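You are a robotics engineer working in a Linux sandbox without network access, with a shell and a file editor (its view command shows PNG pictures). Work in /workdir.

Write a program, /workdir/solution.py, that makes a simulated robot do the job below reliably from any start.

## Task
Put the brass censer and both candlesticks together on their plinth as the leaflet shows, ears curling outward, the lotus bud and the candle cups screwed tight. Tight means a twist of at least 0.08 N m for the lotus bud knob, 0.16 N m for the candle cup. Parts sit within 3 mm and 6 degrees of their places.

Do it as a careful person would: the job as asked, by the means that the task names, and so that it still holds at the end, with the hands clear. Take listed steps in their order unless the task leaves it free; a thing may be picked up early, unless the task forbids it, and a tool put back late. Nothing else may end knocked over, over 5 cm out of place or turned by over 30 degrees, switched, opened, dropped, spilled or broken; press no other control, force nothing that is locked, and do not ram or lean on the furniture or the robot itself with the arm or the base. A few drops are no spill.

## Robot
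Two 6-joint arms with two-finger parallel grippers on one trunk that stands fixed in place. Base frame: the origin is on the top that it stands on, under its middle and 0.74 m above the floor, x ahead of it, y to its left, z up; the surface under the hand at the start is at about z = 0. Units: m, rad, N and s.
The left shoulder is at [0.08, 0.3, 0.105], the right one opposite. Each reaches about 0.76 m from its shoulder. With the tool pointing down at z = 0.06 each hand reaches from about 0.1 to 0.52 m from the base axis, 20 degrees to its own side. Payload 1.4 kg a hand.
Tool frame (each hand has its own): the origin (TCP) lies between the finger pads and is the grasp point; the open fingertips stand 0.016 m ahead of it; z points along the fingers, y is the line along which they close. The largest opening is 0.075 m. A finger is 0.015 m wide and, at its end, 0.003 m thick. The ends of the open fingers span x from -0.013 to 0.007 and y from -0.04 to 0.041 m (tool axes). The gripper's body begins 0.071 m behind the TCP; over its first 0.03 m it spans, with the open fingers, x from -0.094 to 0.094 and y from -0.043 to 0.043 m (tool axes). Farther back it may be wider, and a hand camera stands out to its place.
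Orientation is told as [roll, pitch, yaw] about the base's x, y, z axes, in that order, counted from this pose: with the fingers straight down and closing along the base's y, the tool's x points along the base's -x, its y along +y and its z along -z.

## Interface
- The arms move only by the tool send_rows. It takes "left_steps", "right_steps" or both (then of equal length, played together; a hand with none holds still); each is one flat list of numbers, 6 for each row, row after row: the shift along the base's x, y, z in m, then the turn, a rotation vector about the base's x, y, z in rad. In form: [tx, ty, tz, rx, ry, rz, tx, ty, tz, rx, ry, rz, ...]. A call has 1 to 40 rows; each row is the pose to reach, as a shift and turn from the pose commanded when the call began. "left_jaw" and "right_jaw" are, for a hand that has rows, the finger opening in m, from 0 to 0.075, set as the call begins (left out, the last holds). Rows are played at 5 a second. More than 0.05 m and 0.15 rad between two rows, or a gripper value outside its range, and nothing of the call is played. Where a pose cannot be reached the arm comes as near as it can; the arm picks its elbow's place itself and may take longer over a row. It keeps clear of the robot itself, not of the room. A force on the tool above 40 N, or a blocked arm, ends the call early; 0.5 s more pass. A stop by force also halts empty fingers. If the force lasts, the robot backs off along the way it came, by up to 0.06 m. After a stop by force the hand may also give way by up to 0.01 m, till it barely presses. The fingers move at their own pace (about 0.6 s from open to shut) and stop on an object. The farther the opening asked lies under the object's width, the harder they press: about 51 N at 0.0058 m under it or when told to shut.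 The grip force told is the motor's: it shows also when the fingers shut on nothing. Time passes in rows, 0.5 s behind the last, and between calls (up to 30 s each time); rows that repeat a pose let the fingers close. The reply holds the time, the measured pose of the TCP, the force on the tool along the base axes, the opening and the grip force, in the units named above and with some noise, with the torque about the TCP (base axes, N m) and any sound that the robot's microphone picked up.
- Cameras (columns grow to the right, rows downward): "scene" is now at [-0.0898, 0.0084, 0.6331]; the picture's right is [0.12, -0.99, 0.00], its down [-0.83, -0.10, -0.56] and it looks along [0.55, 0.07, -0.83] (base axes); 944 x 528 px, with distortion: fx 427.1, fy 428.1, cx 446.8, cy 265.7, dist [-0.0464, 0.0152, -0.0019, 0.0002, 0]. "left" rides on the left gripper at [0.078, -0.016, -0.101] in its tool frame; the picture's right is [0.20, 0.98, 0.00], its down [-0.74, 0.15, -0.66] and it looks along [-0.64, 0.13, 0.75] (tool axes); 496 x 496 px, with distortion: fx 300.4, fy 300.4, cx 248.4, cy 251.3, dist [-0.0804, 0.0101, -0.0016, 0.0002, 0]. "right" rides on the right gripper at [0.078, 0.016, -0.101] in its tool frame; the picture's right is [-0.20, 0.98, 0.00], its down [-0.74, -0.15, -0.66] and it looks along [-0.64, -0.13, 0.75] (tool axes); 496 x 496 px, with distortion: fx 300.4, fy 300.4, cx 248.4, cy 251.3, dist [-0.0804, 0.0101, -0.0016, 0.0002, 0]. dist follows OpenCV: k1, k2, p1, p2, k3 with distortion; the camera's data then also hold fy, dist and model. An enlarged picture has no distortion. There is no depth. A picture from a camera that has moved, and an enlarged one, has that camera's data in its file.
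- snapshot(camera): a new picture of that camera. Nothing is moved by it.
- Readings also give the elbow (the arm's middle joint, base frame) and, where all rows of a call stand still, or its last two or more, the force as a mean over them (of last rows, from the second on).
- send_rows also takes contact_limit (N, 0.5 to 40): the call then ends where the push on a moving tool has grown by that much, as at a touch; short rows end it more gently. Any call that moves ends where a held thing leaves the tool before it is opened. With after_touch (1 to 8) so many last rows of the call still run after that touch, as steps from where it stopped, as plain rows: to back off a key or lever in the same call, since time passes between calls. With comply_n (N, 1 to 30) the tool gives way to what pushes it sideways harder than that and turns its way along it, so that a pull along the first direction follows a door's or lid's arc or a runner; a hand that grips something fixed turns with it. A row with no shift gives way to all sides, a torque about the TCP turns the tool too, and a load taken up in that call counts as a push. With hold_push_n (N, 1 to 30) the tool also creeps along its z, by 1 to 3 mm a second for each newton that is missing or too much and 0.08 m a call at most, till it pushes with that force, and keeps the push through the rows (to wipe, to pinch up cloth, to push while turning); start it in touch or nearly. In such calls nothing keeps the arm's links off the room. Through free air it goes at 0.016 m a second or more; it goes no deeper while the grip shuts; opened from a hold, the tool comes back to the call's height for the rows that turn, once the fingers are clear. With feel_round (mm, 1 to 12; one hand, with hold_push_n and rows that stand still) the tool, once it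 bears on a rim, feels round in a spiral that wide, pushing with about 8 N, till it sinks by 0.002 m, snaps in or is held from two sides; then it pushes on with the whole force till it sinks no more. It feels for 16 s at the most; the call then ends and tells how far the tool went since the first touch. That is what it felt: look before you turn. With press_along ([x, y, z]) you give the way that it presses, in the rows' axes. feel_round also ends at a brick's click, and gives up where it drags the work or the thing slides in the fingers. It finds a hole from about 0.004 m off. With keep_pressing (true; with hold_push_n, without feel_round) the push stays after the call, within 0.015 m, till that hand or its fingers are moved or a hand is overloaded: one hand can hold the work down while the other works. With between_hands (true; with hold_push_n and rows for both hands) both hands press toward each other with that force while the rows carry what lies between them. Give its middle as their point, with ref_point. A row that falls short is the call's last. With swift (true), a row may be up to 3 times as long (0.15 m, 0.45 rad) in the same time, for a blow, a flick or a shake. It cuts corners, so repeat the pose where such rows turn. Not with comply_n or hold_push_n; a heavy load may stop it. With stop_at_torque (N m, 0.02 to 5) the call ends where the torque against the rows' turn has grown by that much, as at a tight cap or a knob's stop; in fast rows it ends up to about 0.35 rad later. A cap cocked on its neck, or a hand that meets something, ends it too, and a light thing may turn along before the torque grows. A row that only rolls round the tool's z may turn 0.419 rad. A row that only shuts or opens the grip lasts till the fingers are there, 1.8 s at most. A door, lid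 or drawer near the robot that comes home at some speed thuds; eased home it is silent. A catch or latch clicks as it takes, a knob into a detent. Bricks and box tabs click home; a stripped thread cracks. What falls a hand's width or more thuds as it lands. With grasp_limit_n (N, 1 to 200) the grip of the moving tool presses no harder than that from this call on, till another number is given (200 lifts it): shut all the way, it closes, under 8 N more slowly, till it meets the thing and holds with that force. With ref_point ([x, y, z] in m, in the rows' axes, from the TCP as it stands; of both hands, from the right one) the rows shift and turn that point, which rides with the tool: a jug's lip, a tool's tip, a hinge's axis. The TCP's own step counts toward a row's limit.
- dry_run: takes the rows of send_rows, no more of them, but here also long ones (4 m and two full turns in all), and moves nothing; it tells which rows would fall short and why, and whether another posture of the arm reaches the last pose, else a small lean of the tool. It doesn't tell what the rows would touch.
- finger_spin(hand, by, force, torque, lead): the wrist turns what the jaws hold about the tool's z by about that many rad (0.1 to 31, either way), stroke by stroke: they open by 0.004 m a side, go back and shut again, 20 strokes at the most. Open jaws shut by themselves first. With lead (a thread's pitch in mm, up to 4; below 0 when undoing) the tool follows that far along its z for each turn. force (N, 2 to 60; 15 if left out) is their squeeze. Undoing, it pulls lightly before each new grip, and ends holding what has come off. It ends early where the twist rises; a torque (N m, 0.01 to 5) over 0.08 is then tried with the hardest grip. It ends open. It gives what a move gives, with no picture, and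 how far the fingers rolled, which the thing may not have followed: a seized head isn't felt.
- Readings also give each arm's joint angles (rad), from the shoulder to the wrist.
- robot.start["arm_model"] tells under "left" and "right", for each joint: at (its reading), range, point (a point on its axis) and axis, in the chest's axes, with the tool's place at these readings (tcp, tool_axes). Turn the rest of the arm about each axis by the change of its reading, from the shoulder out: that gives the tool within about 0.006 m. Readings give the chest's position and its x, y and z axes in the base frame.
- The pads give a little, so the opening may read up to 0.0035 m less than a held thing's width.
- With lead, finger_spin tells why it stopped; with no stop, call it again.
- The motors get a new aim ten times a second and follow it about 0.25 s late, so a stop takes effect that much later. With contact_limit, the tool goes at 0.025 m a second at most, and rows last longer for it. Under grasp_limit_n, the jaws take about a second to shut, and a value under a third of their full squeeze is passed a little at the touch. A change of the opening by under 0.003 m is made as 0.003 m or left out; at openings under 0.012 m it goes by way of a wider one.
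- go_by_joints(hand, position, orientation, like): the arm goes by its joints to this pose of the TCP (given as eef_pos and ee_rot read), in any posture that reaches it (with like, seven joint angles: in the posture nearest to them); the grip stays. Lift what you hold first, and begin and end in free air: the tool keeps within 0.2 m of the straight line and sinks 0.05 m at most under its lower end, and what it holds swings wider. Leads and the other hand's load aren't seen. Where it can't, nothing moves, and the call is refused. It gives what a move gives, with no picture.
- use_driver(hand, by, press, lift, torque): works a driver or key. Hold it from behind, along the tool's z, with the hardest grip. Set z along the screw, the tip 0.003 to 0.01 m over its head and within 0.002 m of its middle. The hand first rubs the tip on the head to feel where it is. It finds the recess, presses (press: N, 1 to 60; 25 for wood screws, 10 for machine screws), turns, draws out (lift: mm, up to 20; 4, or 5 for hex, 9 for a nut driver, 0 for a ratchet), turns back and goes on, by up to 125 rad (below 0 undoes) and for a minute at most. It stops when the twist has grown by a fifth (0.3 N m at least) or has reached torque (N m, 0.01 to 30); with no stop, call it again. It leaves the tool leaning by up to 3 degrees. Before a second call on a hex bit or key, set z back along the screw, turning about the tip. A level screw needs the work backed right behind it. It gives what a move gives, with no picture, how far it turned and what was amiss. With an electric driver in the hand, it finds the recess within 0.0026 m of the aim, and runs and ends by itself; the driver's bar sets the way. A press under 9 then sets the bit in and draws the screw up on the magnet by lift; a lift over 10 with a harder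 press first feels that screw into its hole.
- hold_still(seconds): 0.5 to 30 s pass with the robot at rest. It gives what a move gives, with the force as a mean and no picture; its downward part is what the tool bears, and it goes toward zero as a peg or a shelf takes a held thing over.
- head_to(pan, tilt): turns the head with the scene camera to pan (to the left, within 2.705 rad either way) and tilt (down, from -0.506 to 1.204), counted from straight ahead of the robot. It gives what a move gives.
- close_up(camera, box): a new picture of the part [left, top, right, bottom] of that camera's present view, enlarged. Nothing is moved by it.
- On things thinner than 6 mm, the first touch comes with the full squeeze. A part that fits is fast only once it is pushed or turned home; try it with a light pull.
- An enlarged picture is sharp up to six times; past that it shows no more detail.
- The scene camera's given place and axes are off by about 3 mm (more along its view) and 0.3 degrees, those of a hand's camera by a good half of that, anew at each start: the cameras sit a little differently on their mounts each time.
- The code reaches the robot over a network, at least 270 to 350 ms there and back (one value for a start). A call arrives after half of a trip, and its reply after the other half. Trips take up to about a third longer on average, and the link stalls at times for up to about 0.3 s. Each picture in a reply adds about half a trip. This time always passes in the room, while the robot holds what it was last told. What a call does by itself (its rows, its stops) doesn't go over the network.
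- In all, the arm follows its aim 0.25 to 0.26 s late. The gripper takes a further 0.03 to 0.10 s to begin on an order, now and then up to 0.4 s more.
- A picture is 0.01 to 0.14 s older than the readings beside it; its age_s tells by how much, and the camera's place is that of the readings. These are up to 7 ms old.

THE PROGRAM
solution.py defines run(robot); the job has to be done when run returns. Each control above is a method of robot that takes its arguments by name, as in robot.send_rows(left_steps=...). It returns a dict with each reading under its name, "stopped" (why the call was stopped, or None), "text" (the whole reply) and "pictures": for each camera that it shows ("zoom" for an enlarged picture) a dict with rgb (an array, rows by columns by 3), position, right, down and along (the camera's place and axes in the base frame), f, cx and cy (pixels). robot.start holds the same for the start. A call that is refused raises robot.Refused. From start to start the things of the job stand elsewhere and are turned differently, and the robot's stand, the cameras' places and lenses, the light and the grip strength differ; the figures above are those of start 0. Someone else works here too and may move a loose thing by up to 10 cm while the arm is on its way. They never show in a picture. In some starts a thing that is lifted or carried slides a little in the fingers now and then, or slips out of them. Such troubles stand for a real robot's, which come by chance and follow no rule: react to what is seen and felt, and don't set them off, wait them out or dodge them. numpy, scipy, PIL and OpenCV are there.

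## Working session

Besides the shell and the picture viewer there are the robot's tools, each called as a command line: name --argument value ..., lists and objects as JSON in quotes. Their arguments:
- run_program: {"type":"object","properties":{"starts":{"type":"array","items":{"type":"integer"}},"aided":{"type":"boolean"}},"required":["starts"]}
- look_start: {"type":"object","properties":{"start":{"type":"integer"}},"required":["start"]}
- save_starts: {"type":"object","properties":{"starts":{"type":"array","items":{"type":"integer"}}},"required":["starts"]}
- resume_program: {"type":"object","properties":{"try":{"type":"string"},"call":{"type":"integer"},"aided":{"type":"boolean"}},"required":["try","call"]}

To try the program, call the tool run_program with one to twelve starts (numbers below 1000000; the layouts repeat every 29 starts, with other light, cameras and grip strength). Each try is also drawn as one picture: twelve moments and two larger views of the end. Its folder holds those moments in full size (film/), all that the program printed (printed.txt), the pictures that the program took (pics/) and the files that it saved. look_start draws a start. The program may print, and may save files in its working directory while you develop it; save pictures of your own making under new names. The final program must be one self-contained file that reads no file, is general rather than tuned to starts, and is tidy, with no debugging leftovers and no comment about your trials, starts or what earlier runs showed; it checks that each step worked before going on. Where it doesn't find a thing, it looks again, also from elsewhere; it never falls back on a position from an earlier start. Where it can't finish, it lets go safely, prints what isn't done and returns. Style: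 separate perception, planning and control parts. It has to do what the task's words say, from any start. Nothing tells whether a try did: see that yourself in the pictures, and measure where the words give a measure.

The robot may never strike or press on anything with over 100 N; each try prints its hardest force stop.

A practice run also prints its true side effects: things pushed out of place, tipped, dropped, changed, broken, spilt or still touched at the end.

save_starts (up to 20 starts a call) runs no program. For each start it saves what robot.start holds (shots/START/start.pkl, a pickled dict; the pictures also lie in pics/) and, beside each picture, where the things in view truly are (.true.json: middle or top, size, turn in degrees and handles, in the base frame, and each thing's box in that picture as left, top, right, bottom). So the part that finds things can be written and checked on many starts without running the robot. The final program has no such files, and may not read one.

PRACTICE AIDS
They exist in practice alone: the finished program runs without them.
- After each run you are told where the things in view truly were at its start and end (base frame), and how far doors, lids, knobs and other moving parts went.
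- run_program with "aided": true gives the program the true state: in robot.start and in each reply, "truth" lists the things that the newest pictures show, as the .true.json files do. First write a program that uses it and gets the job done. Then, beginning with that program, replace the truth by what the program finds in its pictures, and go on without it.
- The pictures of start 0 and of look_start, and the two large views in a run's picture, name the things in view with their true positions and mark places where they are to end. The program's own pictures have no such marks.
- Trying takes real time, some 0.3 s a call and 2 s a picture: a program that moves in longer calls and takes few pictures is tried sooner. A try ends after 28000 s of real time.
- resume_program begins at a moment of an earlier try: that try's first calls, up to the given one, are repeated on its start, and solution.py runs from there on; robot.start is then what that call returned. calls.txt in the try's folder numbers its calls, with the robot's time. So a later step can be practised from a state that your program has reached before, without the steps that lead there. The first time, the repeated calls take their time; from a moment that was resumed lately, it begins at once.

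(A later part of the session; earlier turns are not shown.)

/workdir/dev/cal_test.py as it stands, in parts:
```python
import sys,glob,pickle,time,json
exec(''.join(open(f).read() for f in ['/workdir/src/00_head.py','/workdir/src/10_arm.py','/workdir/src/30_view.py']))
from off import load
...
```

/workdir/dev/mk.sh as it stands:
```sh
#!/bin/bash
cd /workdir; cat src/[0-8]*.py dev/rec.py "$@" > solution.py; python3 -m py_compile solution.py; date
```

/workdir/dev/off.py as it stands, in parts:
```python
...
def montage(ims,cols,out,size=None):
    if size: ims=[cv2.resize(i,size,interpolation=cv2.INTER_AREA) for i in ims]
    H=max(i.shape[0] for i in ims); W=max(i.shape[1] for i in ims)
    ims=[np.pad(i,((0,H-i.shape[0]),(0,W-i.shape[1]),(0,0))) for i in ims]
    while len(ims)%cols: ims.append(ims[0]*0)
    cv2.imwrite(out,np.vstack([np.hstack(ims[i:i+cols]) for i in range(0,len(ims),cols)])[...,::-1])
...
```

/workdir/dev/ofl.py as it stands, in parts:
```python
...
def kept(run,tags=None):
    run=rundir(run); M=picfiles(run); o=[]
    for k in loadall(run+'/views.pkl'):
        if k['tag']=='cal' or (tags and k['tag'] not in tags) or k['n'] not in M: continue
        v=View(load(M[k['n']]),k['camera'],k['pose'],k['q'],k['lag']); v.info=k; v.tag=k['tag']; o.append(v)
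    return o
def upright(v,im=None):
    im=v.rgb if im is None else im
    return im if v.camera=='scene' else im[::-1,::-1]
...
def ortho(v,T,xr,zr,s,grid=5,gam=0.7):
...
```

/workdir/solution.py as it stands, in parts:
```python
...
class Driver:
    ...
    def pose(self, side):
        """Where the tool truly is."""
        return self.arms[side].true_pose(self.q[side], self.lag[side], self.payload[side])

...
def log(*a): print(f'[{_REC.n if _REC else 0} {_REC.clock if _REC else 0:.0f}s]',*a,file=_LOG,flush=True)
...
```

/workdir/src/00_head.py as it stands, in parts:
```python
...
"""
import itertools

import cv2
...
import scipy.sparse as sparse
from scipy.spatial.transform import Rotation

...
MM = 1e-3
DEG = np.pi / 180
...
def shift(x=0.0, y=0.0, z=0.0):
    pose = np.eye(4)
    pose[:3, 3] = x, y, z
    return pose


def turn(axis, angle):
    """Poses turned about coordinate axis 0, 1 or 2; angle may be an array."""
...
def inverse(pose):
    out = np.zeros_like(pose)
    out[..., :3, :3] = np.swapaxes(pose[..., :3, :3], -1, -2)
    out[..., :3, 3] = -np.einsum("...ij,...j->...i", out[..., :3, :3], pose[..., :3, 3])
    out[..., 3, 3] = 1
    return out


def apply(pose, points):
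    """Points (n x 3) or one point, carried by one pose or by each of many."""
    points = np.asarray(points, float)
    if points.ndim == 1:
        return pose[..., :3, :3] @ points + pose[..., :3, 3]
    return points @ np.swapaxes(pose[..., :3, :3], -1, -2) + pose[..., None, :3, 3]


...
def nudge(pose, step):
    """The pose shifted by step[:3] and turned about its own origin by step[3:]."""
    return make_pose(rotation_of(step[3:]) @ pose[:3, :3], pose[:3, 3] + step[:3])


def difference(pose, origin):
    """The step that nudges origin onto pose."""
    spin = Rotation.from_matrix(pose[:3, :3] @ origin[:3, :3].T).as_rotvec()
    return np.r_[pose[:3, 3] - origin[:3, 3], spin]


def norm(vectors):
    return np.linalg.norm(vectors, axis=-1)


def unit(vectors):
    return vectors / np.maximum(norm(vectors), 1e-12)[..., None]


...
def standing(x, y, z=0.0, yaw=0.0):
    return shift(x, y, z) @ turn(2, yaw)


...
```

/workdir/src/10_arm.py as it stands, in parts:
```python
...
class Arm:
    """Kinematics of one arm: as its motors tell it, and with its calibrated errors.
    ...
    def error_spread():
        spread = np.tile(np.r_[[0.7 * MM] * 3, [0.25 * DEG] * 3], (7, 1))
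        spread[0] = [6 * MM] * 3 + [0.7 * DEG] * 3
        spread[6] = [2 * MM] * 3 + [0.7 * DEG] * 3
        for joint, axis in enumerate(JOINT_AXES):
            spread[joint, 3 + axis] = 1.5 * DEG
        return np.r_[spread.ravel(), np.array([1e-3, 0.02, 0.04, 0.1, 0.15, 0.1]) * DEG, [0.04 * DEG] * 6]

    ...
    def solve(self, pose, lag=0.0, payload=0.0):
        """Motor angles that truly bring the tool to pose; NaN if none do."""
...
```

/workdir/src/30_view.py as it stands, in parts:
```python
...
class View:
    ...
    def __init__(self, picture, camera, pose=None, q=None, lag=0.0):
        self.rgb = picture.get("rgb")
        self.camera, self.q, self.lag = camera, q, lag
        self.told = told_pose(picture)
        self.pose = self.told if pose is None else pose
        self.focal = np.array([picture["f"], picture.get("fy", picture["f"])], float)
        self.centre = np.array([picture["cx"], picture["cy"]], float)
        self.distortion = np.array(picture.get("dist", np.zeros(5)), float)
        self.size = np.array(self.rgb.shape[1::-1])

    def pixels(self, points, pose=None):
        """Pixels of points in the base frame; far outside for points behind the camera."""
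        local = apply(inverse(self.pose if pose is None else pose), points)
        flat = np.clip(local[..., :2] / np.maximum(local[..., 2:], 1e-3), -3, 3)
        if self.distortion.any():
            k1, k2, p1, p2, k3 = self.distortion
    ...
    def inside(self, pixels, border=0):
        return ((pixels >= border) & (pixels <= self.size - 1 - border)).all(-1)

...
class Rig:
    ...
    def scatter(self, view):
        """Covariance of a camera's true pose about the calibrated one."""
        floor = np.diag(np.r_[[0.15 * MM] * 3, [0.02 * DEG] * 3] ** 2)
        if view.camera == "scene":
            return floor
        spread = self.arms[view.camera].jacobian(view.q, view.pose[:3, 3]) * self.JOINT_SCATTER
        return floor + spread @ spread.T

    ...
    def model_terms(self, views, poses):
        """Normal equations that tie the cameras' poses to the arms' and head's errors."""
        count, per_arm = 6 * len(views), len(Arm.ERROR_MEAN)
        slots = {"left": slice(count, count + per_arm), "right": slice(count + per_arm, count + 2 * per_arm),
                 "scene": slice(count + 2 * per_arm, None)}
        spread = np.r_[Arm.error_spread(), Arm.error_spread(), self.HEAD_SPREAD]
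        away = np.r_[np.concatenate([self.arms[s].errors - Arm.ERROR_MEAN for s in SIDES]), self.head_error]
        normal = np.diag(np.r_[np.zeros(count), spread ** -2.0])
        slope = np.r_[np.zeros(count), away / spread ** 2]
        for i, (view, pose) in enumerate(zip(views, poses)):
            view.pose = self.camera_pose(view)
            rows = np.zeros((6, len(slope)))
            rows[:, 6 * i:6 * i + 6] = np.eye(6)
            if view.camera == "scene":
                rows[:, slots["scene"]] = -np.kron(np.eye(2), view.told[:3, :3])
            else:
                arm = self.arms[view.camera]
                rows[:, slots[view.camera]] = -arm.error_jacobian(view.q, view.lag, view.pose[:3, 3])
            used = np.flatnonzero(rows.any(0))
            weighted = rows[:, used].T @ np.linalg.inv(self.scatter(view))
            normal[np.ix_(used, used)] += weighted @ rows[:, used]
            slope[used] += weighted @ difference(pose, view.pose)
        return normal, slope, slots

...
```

View /tmp/a.png

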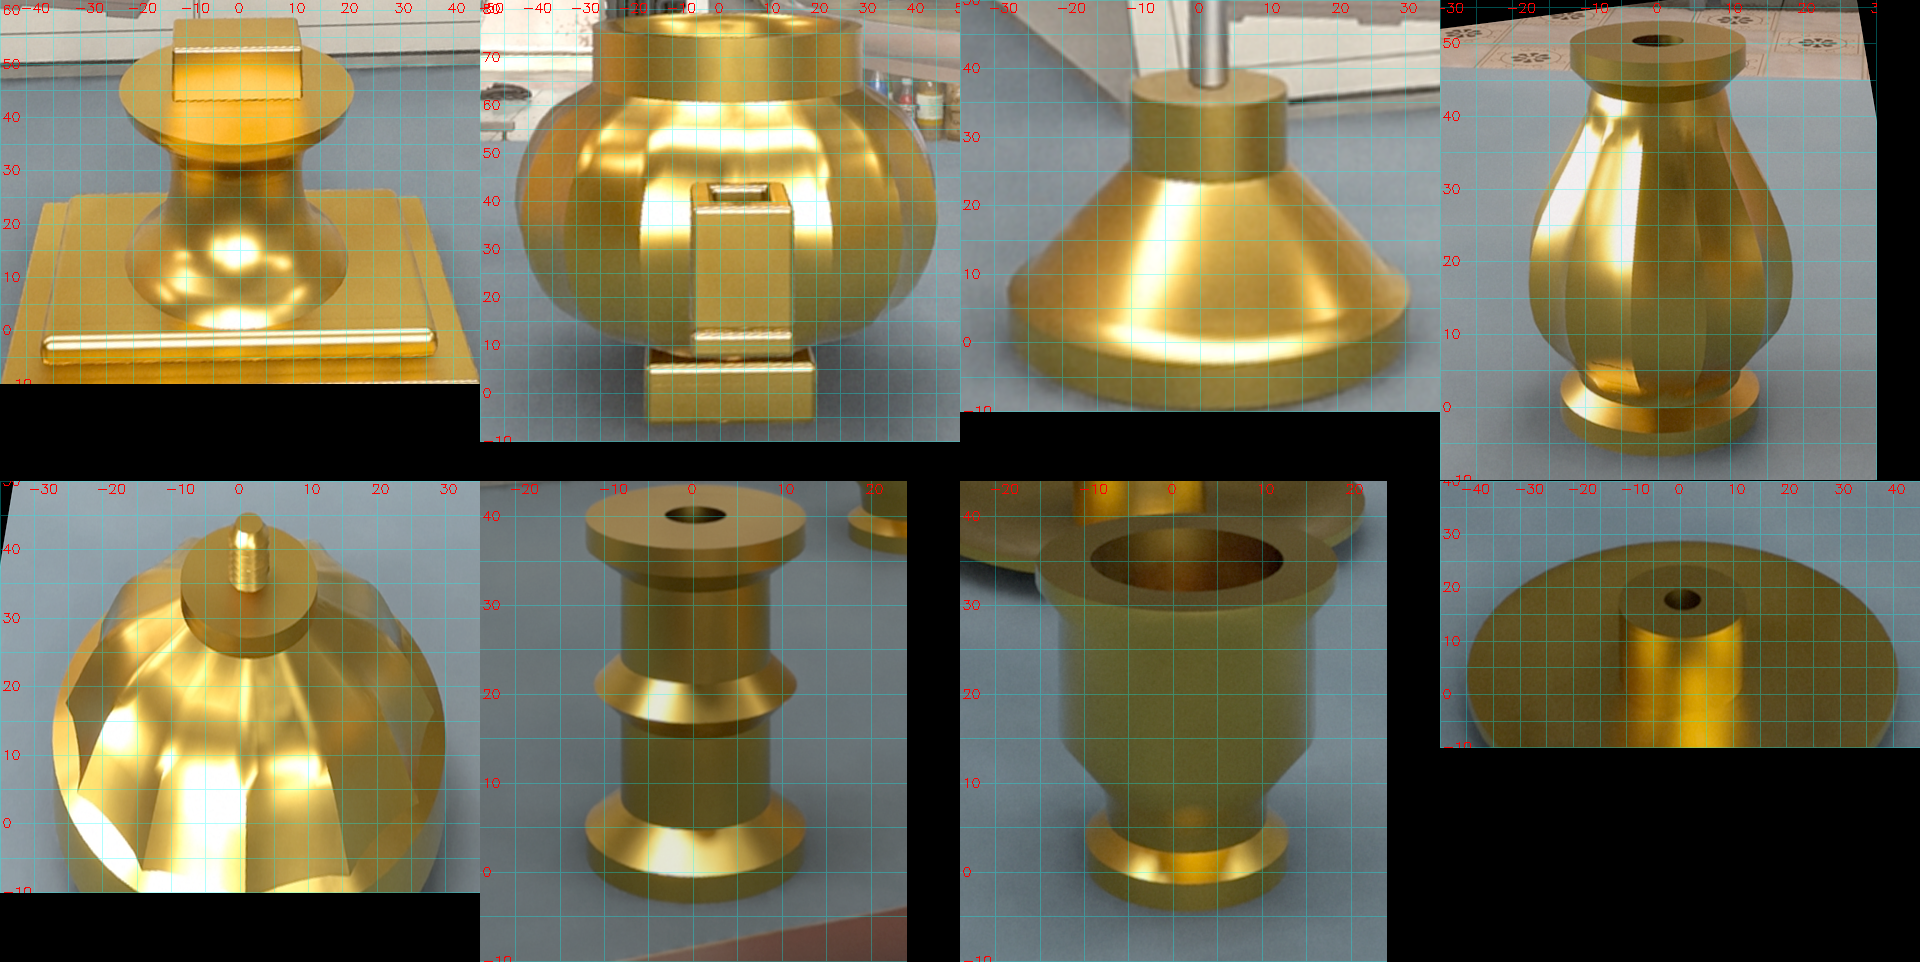

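```bash
cd /workdir
cd src; cat > 20_shapes.py <<'EOF'
# =============================================================================
# Models: the parts and the gripper
# =============================================================================

class Piece:
    """A convex piece of a shape.

    look names its material. give tells how far (as a share of its radius) its
    outline may lie inside the model, as on flutes; None keeps it out of fits.
    """

    def __init__(self, corners, look="brass", give=0.0, round_=False):
        self.corners, self.look, self.give, self.round = np.asarray(corners, float), look, give, round_

    @functools.cached_property
    def planes(self):
        return np.unique(ConvexHull(self.corners).equations.round(7), axis=0)


def lathe(profile, look="brass", give=0.0, sides=40):
    """Pieces of a body of revolution from its (radius, height) corners in mm."""
    angles = np.arange(sides) * 2 * np.pi / sides
    rings = [np.c_[r * np.cos(angles), r * np.sin(angles), np.full(sides, z)] * MM for r, z in profile]
    return [Piece(np.r_[a, b], look, give, True) for a, b in zip(rings, rings[1:]) if a[0, 2] != b[0, 2]]


def block(xs, ys, zs, look="brass", give=0.0):
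    """A box from its spans in mm; a single number is a span centred on zero."""
    spans = [(-s / 2, s / 2) if np.isscalar(s) else s for s in (xs, ys, zs)]
    return [Piece(np.array(list(itertools.product(*spans))) * MM, look, give)]


def plate(outline, thickness):
    """A convex outline of (x, z) corners in mm, made thick along y."""
    return [Piece(np.array([(x, y, z) for x, z in outline for y in (-thickness / 2, thickness / 2)]) * MM)]


class Shape:
    """A rigid thing. Its origin is the middle of its underside and z is its axis.

    period is the turn about z after which it looks the same; 0 if it is round.
    """

    def __init__(self, name, pieces, period=0.0, mass=0.0):
        self.name, self.pieces, self.period, self.mass = name, pieces, period, mass
        self.corners = np.concatenate([piece.corners for piece in pieces])
        self.low, self.high = self.corners.min(0), self.corners.max(0)
        self.middle = (self.low + self.high) / 2
        self.radius = norm(self.corners - self.middle).max()
        self.box = np.array(list(itertools.product(*zip(self.low, self.high))))


def ear_pieces(spine, boss):
    """The ear's bar along a spine of (x, z, half width) in mm, with its round boss."""
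    spine = np.array(spine, float)
    along = unit(np.gradient(spine[:, :2], axis=0))
    across = np.c_[along[:, 1], -along[:, 0]] * spine[:, 2:]
    pairs = np.stack([spine[:, :2] - across, spine[:, :2] + across], 1)
    angles = np.arange(24) * np.pi / 12
    disc = np.c_[boss[0] + boss[2] * np.cos(angles), boss[1] + boss[2] * np.sin(angles)]
    return sum((plate(np.r_[a, b], boss[3]) for a, b in zip(pairs, pairs[1:])), []) + plate(disc, boss[4])


EOF
cat > 35_fit.py <<'EOF'
# =============================================================================
# Perception: fitting shapes to outlines
# =============================================================================

def spread(*values):
    """A pose covariance from spreads in mm (x, y, z) and degrees (about x, y, z)."""
    return np.diag((np.array(values, float) * np.repeat([MM, DEG], 3)) ** 2)


class Body:
    """A shape at a pose, with the covariance of that pose."""

    def __init__(self, shape, pose, doubt=None):
        self.shape, self.pose, self.doubt = shape, pose, doubt
        self.support = 0.0

    @property
    def middle(self):
        return apply(self.pose, self.shape.middle)

    @property
    def box(self):
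        return apply(self.pose, self.shape.box)


def tint(rgb, look):
    """How much colours lean toward a material: about 1 on it, 0 on the table."""
    red, green, blue = (rgb[..., i].astype(np.float32) for i in range(3))
    if look == "brass":
        return np.clip((np.minimum(green, 1.1 * red) - blue) / (green + blue + 16) / 0.3, 0, 1.3)
    if look == "wood":
        return np.clip((red - np.minimum(green, blue)) / (red + blue + 16) / 0.12 + 0.4, 0, 1.3)
    return np.zeros_like(red)


def hulls_of(view, body):
    """For each piece: its corners on the picture's hull, in order, and their pixels."""
    pixels, first, hulls = view.pixels(apply(body.pose, body.shape.corners)), 0, []
    for piece in body.shape.pieces:
        own = pixels[first:first + len(piece.corners)]
        first += len(own)
        order = cv2.convexHull(own.astype(np.float32), returnPoints=False)[:, 0] if own.min() > -9e3 else []
        hulls.append((order, own[order]))
    return hulls


def paint(mask, hulls):
    for _, pixels in hulls:
        if len(pixels) > 2:
            cv2.fillConvexPoly(mask, np.round(pixels * 16).astype(np.int32), 1, shift=4)
    return mask


def silhouette(view, bodies):
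    mask = np.zeros(view.size[::-1], np.uint8)
    for body in bodies:
        pixels = view.pixels(body.box)
        if (pixels.max(0) > 0).all() and (pixels.min(0) < view.size).all():
            paint(mask, hulls_of(view, body))
    return mask


def hidden(eye, points, bodies, margin=0.0):
    """Which points have one of the bodies, grown by margin, between them and the eye."""
    out = np.zeros(len(points), bool)
    for body in bodies:
        back = inverse(body.pose)
        start = apply(back, eye)
        ways = apply(back, points) - start
        along = np.clip((body.shape.middle - start) @ ways.T / (ways ** 2).sum(1), 0, 1)
        near = np.flatnonzero(norm(start + along[:, None] * ways - body.shape.middle) < body.shape.radius + margin)
        for piece in body.shape.pieces if len(near) else ():
            height, rate = piece.planes[:, :3] @ start + piece.planes[:, 3] - margin, ways[near] @ piece.planes[:, :3].T
            cross = -height / np.where(abs(rate) < 1e-12, 1e-12, rate)
            enter = np.where(rate <= -1e-12, cross, 0.1).max(1)
            out[near] |= np.maximum(enter, 0.1) < np.minimum(np.where(rate > -1e-12, cross, 1).min(1), 0.985)
    return out


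class Outline:
    """Points on the visible outer outline of a body in a view, with their outward normals."""

    def __init__(self, view, body, others=(), count=220):
        hulls = hulls_of(view, body)
        extent = np.ptp(np.clip(view.pixels(body.box), 0, view.size), axis=0).sum()
        gap = max(1.0, 2 * extent / count)
        columns = []
        for piece, (order, pixels) in zip(body.shape.pieces, hulls):
            if piece.give is None or len(order) < 3:
                continue
            sides = np.roll(pixels, -1, 0) - pixels
            run = np.r_[0, np.cumsum(norm(sides))]
            marks = np.arange(gap * (0.37 * len(columns) % 1), run[-1], gap)
            edge = np.minimum(np.searchsorted(run, marks, "right") - 1, len(order) - 1)
            start, end = order[edge], np.roll(order, -1)[edge]
            share = ((marks - run[edge]) / np.maximum(norm(sides)[edge], 1e-9))[:, None]
            normals = unit(sides[edge])[:, ::-1] * [1, -1]
            normals *= np.sign(((pixels[edge] - pixels.mean(0)) * normals).sum(1))[:, None]
            grazing = piece.round & (piece.corners[start, 2] != piece.corners[end, 2])
            columns.append((piece.corners[start] * (1 - share) + piece.corners[end] * share, normals,
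                            np.maximum(piece.give, 0.012 * grazing), np.full(len(marks), piece.look)))
        if not columns:
            columns = [(np.zeros((0, 3)), np.zeros((0, 2)), np.zeros(0), np.zeros(0, str))]
        points, normals, give, looks = (np.concatenate(c) for c in zip(*columns))
        places = apply(body.pose, points)
        pixels = view.pixels(places)
        own = paint(np.zeros(view.size[::-1], np.uint8), hulls)
        alike = silhouette(view, [o for o in others if o.shape.pieces[0].look == body.shape.pieces[0].look])

        def covered(mask, distance):
            spot = np.clip(np.round(pixels + distance * normals).astype(int), 0, view.size - 1)
            return mask[spot[:, 1], spot[:, 0]] > 0

        keep = view.inside(pixels, 3) & ~covered(own, 1.6) & ~covered(own, 3.5)
        self.whole = max(keep.sum(), 1)
        keep &= ~covered(alike, 0) & ~covered(alike, 4)
        keep[keep] = ~hidden(view.pose[:3, 3], places[keep], others, 0.7 * MM)
        self.points, self.normals, self.give, self.looks = points[keep], normals[keep], give[keep], looks[keep]
        self.pixels, self.area = pixels[keep], own
        self.scale = view.focal[0] / max(norm(body.middle - view.pose[:3, 3]), 0.05)

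    def __len__(self):
        return len(self.points)


def tint_slopes(view, look, shrink):
    """Gradient of the tint, in a picture made smaller by shrink; its length is at most 1."""
    key = look, shrink
    if key not in view.slopes:
        small = view.rgb if shrink == 1 else cv2.resize(view.rgb, None, fx=1 / shrink, fy=1 / shrink,
                                                        interpolation=cv2.INTER_AREA)
        level = cv2.GaussianBlur(np.minimum(tint(small, look), 1), (0, 0), 1.0)
        slope = np.dstack([cv2.Sobel(level, cv2.CV_32F, 1, 0), cv2.Sobel(level, cv2.CV_32F, 0, 1)]) / 8
        view.slopes[key] = slope / np.sqrt((slope ** 2).sum(2, keepdims=True) + 0.1 ** 2)
    return view.slopes[key]


def best_shift(view, outline, reach, shrink=None):
    """The shift in pixels, within reach, that lays an outline best on the picture, and its score."""
    look = outline.looks[0]
    shrink = shrink or max(1, int(round(reach / 12)), int(outline.scale / 1500))
    slopes, used = tint_slopes(view, look, shrink), outline.looks == look
    steps = np.arange(-int(reach / shrink) - 1, int(reach / shrink) + 2)
    spots = np.round((outline.pixels[used] + 0.5) / shrink - 0.5).astype(int)
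    columns = np.clip(spots[:, :1] + steps, 0, slopes.shape[1] - 1)
    rows = np.clip(spots[:, 1:] + steps, 0, slopes.shape[0] - 1)
    facing = -np.einsum("nrck,nk->nrc", slopes[rows[:, :, None], columns[:, None, :]],
                        outline.normals[used].astype(np.float32))
    score = (np.maximum(facing, 0) ** 2).mean(0)
    score *= 1 - 0.1 * (steps[:, None] ** 2 + steps ** 2) / steps[-1] ** 2
    row, column = np.unravel_index(score.argmax(), score.shape)
    return np.array([steps[column], steps[row]]) * float(shrink), float(score.max())


def edges_near(view, outline, reach):
    """For each outline point, the likeliest edges along its normal: offsets (px) and weights."""
    offsets = np.arange(-reach - 5, reach + 5.1, 0.5, dtype=np.float32)
    line = outline.pixels[:, None] + offsets[:, None] * outline.normals[:, None]
    sideways = outline.normals[:, None, ::-1] * [1, -1]
    colours = sum(cv2.remap(view.smooth, (line + s * sideways).astype(np.float32), None, cv2.INTER_LINEAR,
                            borderMode=cv2.BORDER_REPLICATE) for s in (-1.2, 0, 1.2)) / 3
    level = np.zeros(colours.shape[:2], np.float32)
    for look in set(outline.looks):
        level[outline.looks == look] = np.minimum(tint(colours[outline.looks == look], look), 1)
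    slope = norm(colours[:, 4:] - colours[:, :-4])[:, 7:-7]
    left, here, right = slope[:, :-2], slope[:, 1:-1], slope[:, 2:]
    inner = np.maximum(level[:, :-20], level[:, 5:-15])
    outer = np.minimum(level[:, 15:-5], level[:, 20:])
    sense = np.clip(0.25 + 1.5 * (inner - outer), 0.03, 1) * np.clip(1.25 - outer, 0.1, 1)
    sense[outline.looks == "steel"] = 0.6
    contrast = here / (colours[:, 10:-10].mean(2) + 40)
    weight = sense * contrast ** 2 / (contrast ** 2 + 0.06 ** 2) * (here >= left) * (here > right)
    place = offsets[10:-10] + 0.25 * (left - right) / np.minimum(left - 2 * here + right, -1e-6)
    best = np.argsort(-weight, 1)[:, :3]
    weight = np.take_along_axis(weight, best, 1)
    return np.where(weight > 0, np.take_along_axis(place, best, 1), 0), weight


def fit_bodies(bodies, views, others=(), loose=None, reach=0.004):
    """Moves bodies so that their outlines lie on the pictures' edges, within their doubts.

    loose gives each view's pose covariance. reach is how far off a body may be.
    Sets each body's pose, doubt, and support (the share of its outline that was found).
    """
    loose = loose or [spread(0.3, 0.3, 0.3, 0.04, 0.04, 0.04)] * len(views)
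    things = list(bodies) + list(views)
    priors = [thing.pose for thing in things]
    pairs = list(itertools.product(range(len(views)), range(len(bodies))))
    posed = 6 * len(things)
    stiffness = block_diag(*[np.linalg.inv(c) for c in [b.doubt for b in bodies] + list(loose)],
                           np.eye(len(views)) / 0.25 ** 2, np.eye(len(pairs)) / 1.2 ** 2)
    extra = np.zeros(len(views) + len(pairs))
    normal, found = stiffness, {}
    for stage, (search, width) in enumerate(((0, 3.0), (6, 2.5), (4, 1.4), (3, 0.9))):
        sets = []
        for pair, (v, b) in enumerate(pairs):
            view, body = views[v], bodies[b]
            outline = Outline(view, body, [o for o in bodies if o is not body] + list(others))
            if len(outline) < 10:
                continue
            grow = max(1.0, outline.scale / 3500)
            if stage == 0:
                move, score = best_shift(view, outline, reach * outline.scale)
                if score < 0.12:
                    continue
                offsets, weights = (outline.normals @ move)[:, None], np.ones((len(outline), 1))
            else:
                offsets, weights = edges_near(view, outline, int(search * grow))
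            sets.append((pair, outline, offsets, weights, width * grow))
        for _ in range(2 if stage == 0 else 4):
            away = np.r_[np.concatenate([difference(t.pose, p) for t, p in zip(things, priors)]), extra]
            normal, slope, found = stiffness.copy(), stiffness @ away, {}
            for pair, outline, offsets, weights, sigma in sets:
                v, b = pairs[pair]
                view, body = views[v], bodies[b]
                places = apply(body.pose, outline.points)
                local = apply(inverse(view.pose), places)
                pull = np.c_[outline.normals, -(outline.normals * local[:, :2]).sum(1) / local[:, 2]]
                pull = (pull * view.focal[0] / local[:, 2:]) @ view.pose[:3, :3].T
                give = outline.give * abs((pull @ body.pose[:3, :3])[:, :2] * outline.points[:, :2]).sum(1)
                bias, swell = v, len(views) + pair
                moved = ((view.pixels(places) - outline.pixels) * outline.normals).sum(1) + extra[bias]
                misses = (moved + give * (extra[swell] - 1))[:, None] - offsets
                widths = np.hypot(sigma, give)[:, None] if stage else np.full((len(outline), 1), 1e3)
                odds = weights * np.exp(-0.5 * (misses / widths) ** 2)
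                trust = odds.sum(1) / (odds.sum(1) + 0.12)
                miss = (odds * misses).sum(1) / (odds.sum(1) + 1e-9)
                noise = np.hypot(np.hypot(0.3 if stage else 1.5, 0.08 * MM * outline.scale), 0.8 * give)
                weight = trust / noise ** 2 * min(1.0, 25 / len(outline))
                rows = np.c_[pull, np.cross(places - body.pose[:3, 3], pull),
                             -pull, -np.cross(places - view.pose[:3, 3], pull), np.ones(len(pull)), give]
                used = np.r_[6 * b + np.arange(6), 6 * (len(bodies) + v) + np.arange(6), posed + bias, posed + swell]
                normal[np.ix_(used, used)] += rows.T @ (rows * weight[:, None])
                slope[used] += rows.T @ (weight * miss)
                found[v, b] = outline, trust, miss
            change = -np.linalg.solve(normal, slope)
            for thing, step in zip(things, change[:posed].reshape(-1, 6)):
                thing.pose = nudge(thing.pose, step)
            extra += change[posed:]
    covariance = np.linalg.inv(normal)
    for b, body in enumerate(bodies):
        trusts = [trust for (_, own), (_, trust, _) in found.items() if own == b]
        body.support = float(np.concatenate(trusts).mean()) if trusts else 0.0
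        body.doubt = covariance[6 * b:6 * b + 6, 6 * b:6 * b + 6]
    return found, covariance[:6 * len(bodies), :6 * len(bodies)]


EOF
python3 - <<'EOF'
s=open('00_head.py').read()
s=s.replace("import itertools\n","import functools\nimport itertools\n").replace("from scipy.spatial.transform","from scipy.linalg import block_diag\nfrom scipy.spatial import ConvexHull\nfrom scipy.spatial.transform")
open('00_head.py','w').write(s)
s=open('30_view.py').read()
s=s.replace("        self.size = np.array(self.rgb.shape[1::-1])\n","""        self.size = np.array(self.rgb.shape[1::-1])
        self.slopes = {}

    @functools.cached_property
    def smooth(self):
        return cv2.GaussianBlur(self.rgb.astype(np.float32), (0, 0), 0.7)
""")
open('30_view.py','w').write(s)
s=open('10_arm.py').read()
s=s.replace("""        spread = np.tile(np.r_[[0.7 * MM] * 3, [0.25 * DEG] * 3], (7, 1))
        spread[0] =""","""        links = np.tile(np.r_[[0.7 * MM] * 3, [0.25 * DEG] * 3], (7, 1))
        links[0] =""").replace("spread[6] =","links[6] =").replace("spread[joint, 3","links[joint, 3").replace("np.r_[spread.ravel()","np.r_[links.ravel()")
open('10_arm.py','w').write(s)
s=open('30_view.py').read()
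s=s.replace("spread = self.arms[view.camera].jacobian","steps = self.arms[view.camera].jacobian").replace("floor + spread @ spread.T","floor + steps @ steps.T").replace("spread = np.r_[Arm.error_spread()","leeway = np.r_[Arm.error_spread()").replace("spread ** -2.0","leeway ** -2.0").replace("away / spread ** 2","away / leeway ** 2")
open('30_view.py','w').write(s)
EOF
cd ../dev; cat >> ofl.py <<'EOF'
def overlay(v,bodies,found=None,vi=0,crop=True,size=330,gam=0.75):
    P=np.concatenate([v.pixels(b.box) for b in bodies]); lo=np.clip(P.min(0)-8,0,v.size); hi=np.clip(P.max(0)+8,0,v.size)
    if not crop: lo,hi=np.zeros(2),v.size
    s=size/max((hi-lo).max(),10); im=cv2.warpAffine(v.rgb,np.array([[s,0,-lo[0]*s],[0,s,-lo[1]*s]]),(size,size),flags=cv2.INTER_CUBIC); im=(255*(im/255.)**gam).astype(np.uint8)
    for bi,b in enumerate(bodies):
        if found is not None:
            if (vi,bi) not in found: continue
            o,t,_=found[vi,bi]
        else: o=Outline(v,b); t=np.ones(len(o))
        for u,k in zip(v.pixels(apply(b.pose,o.points)),t): cv2.circle(im,tuple(int(a) for a in (u-lo)*s*16),14,(0,255,0) if k>0.5 else (255,0,0),-1,cv2.LINE_AA,4)
    return np.ascontiguousarray(upright(v,im))
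EOF
cat > /tmp/a.py <<'EOF'
exec(open('/workdir/dev/ofl.py').read())
V=kept('007_start9'); V4=kept('007_start4')
S=[v for v in V if v.camera=='scene' and v.tag!='grip']; S4=[v for v in V4 if v.camera=='scene' and v.tag!='grip']
ims=[]
def T_of(v): t=v.info['truth']; return standing(*t['centre'][:2],0,np.radians(t['yaw']))
e=[v for v in S4 if v.tag=='censer ear'][0]; ims.append(ortho(e,T_of(e),(-40,40),(0,100),5))
e=[v for v in S if v.tag=='censer ear'][0]; ims.append(ortho(e,T_of(e),(-40,40),(0,100),5))
k=[v for v in S4 if v.tag=='lotus bud knob'][0]; ims.append(ortho(k,T_of(k)@shift(z=0.012)@turn(0,-np.pi/2),(-28,28),(-28,28),8))
p=[v for v in S if v.tag=='altar plinth']; 
for v,xr in((p[1],(-190,-70)),(p[2],(-60,60))): ims.append(ortho(v,T_of(v)@shift(z=0.022)@turn(0,-np.pi/2),xr,(-62,62),4))
b=[v for v in S4 if v.tag=='censer bowl'][0]; ims.append(ortho(b,T_of(b)@shift(z=0.05)@turn(0,-np.pi/2),(-70,70),(-60,60),3.4))
b=[v for v in V4 if v.tag=='censer bowl'][-1]; ims.append(ortho(b,T_of(b)@shift(z=0.05)@turn(0,-np.pi/2),(-80,-20),(-30,30),8))
e=[v for v in S if v.tag=='ear block'][0]; ims.append(ortho(e,T_of(e)@shift(z=0.026)@turn(0,-np.pi/2),(-50,50),(-50,50),4.8))
montage(ims,4,'/tmp/a.png')
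EOF
python3 /tmp/a.py
```

```text
Traceback (most recent call last):
  File "/tmp/a.py", line 13, in <module>
    e=[v for v in S if v.tag=='ear block'][0]; ims.append(ortho(e,T_of(e)@shift(z=0.026)@turn(0,-np.pi/2),(-50,50),(-50,50),4.8))
      ~~~~~~~~~~~~~~~~~~~~~~~~~~~~~~~~~~~~^^^
IndexError: list index out of range
```

View /tmp/a.png

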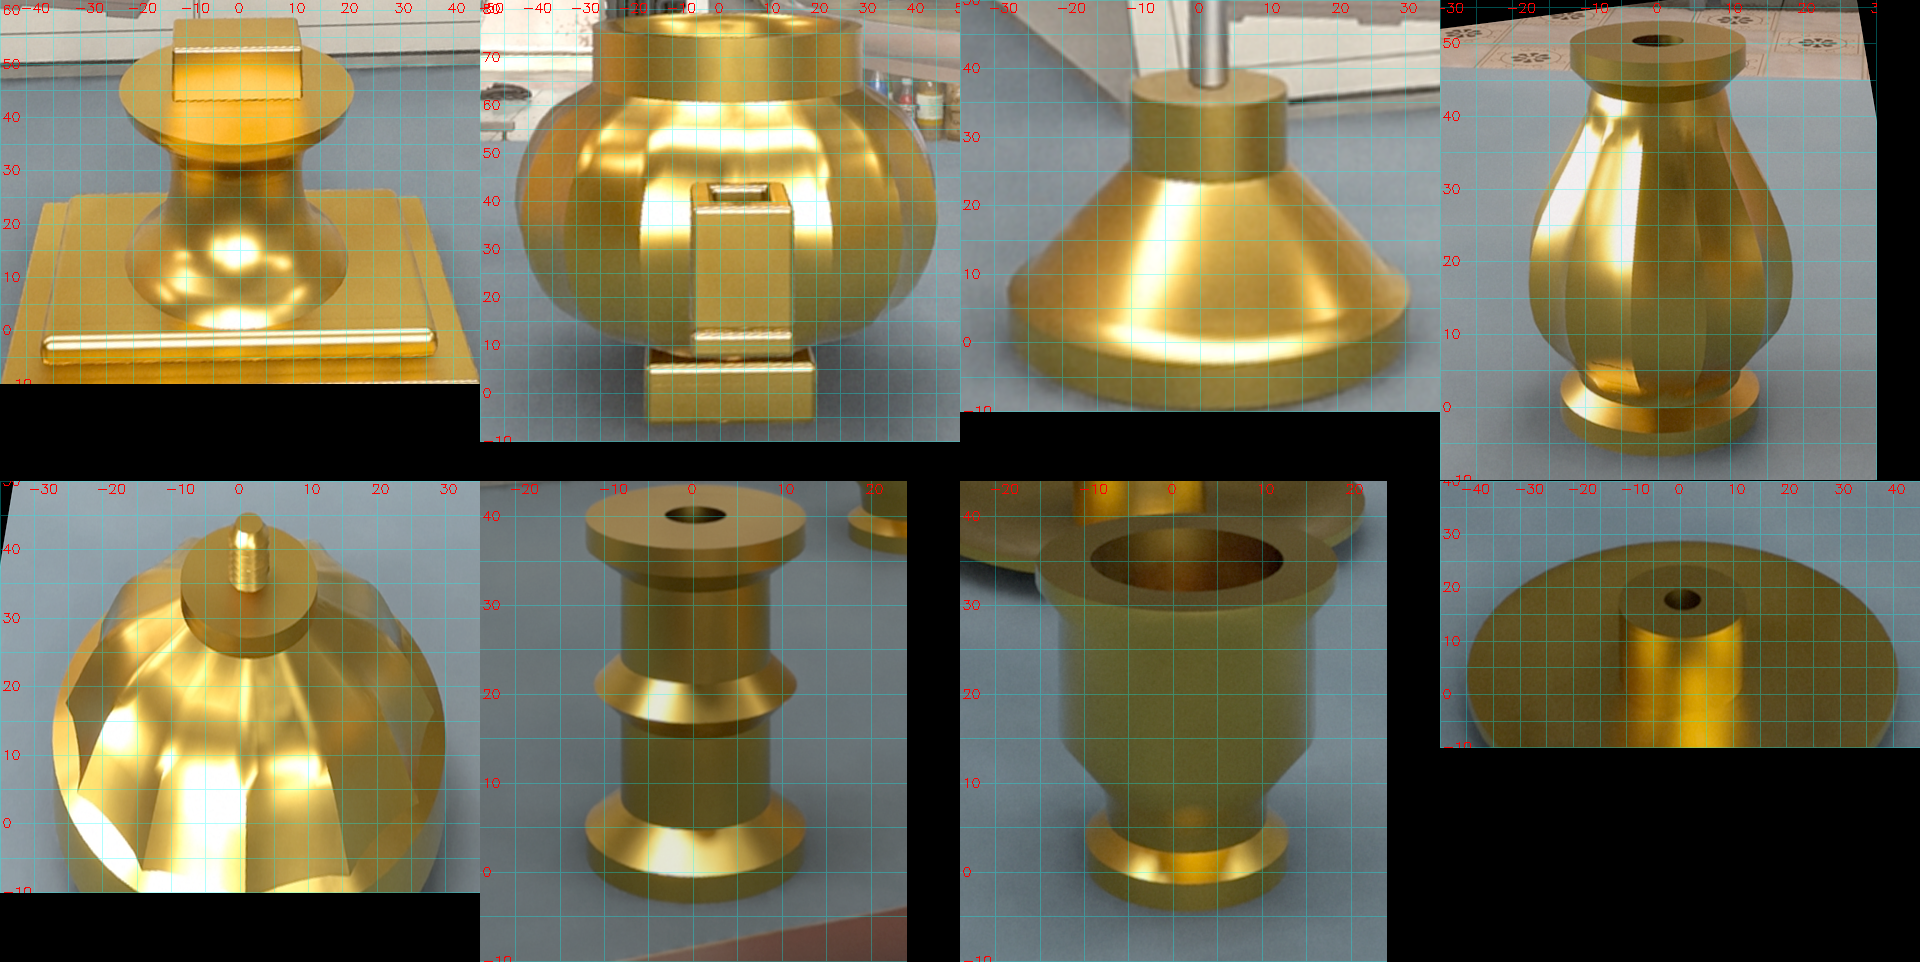

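```bash
cd /workdir/dev; echo "if os.path.exists('/tmp/a.png'): os.remove('/tmp/a.png')" >> ofl.py; sed -i "s/^e=\[v for v in S if v.tag=='ear block'\].*/e=[v for v in S if v.tag=='censer ear'][0]; ims.append(ortho(e,standing(0.315,-0.236,0.026,np.radians(-79))@turn(0,-np.pi\/2),(-50,50),(-50,50),4.8))/" /tmp/a.py; python3 /tmp/a.py
```

```text
(no output)
```

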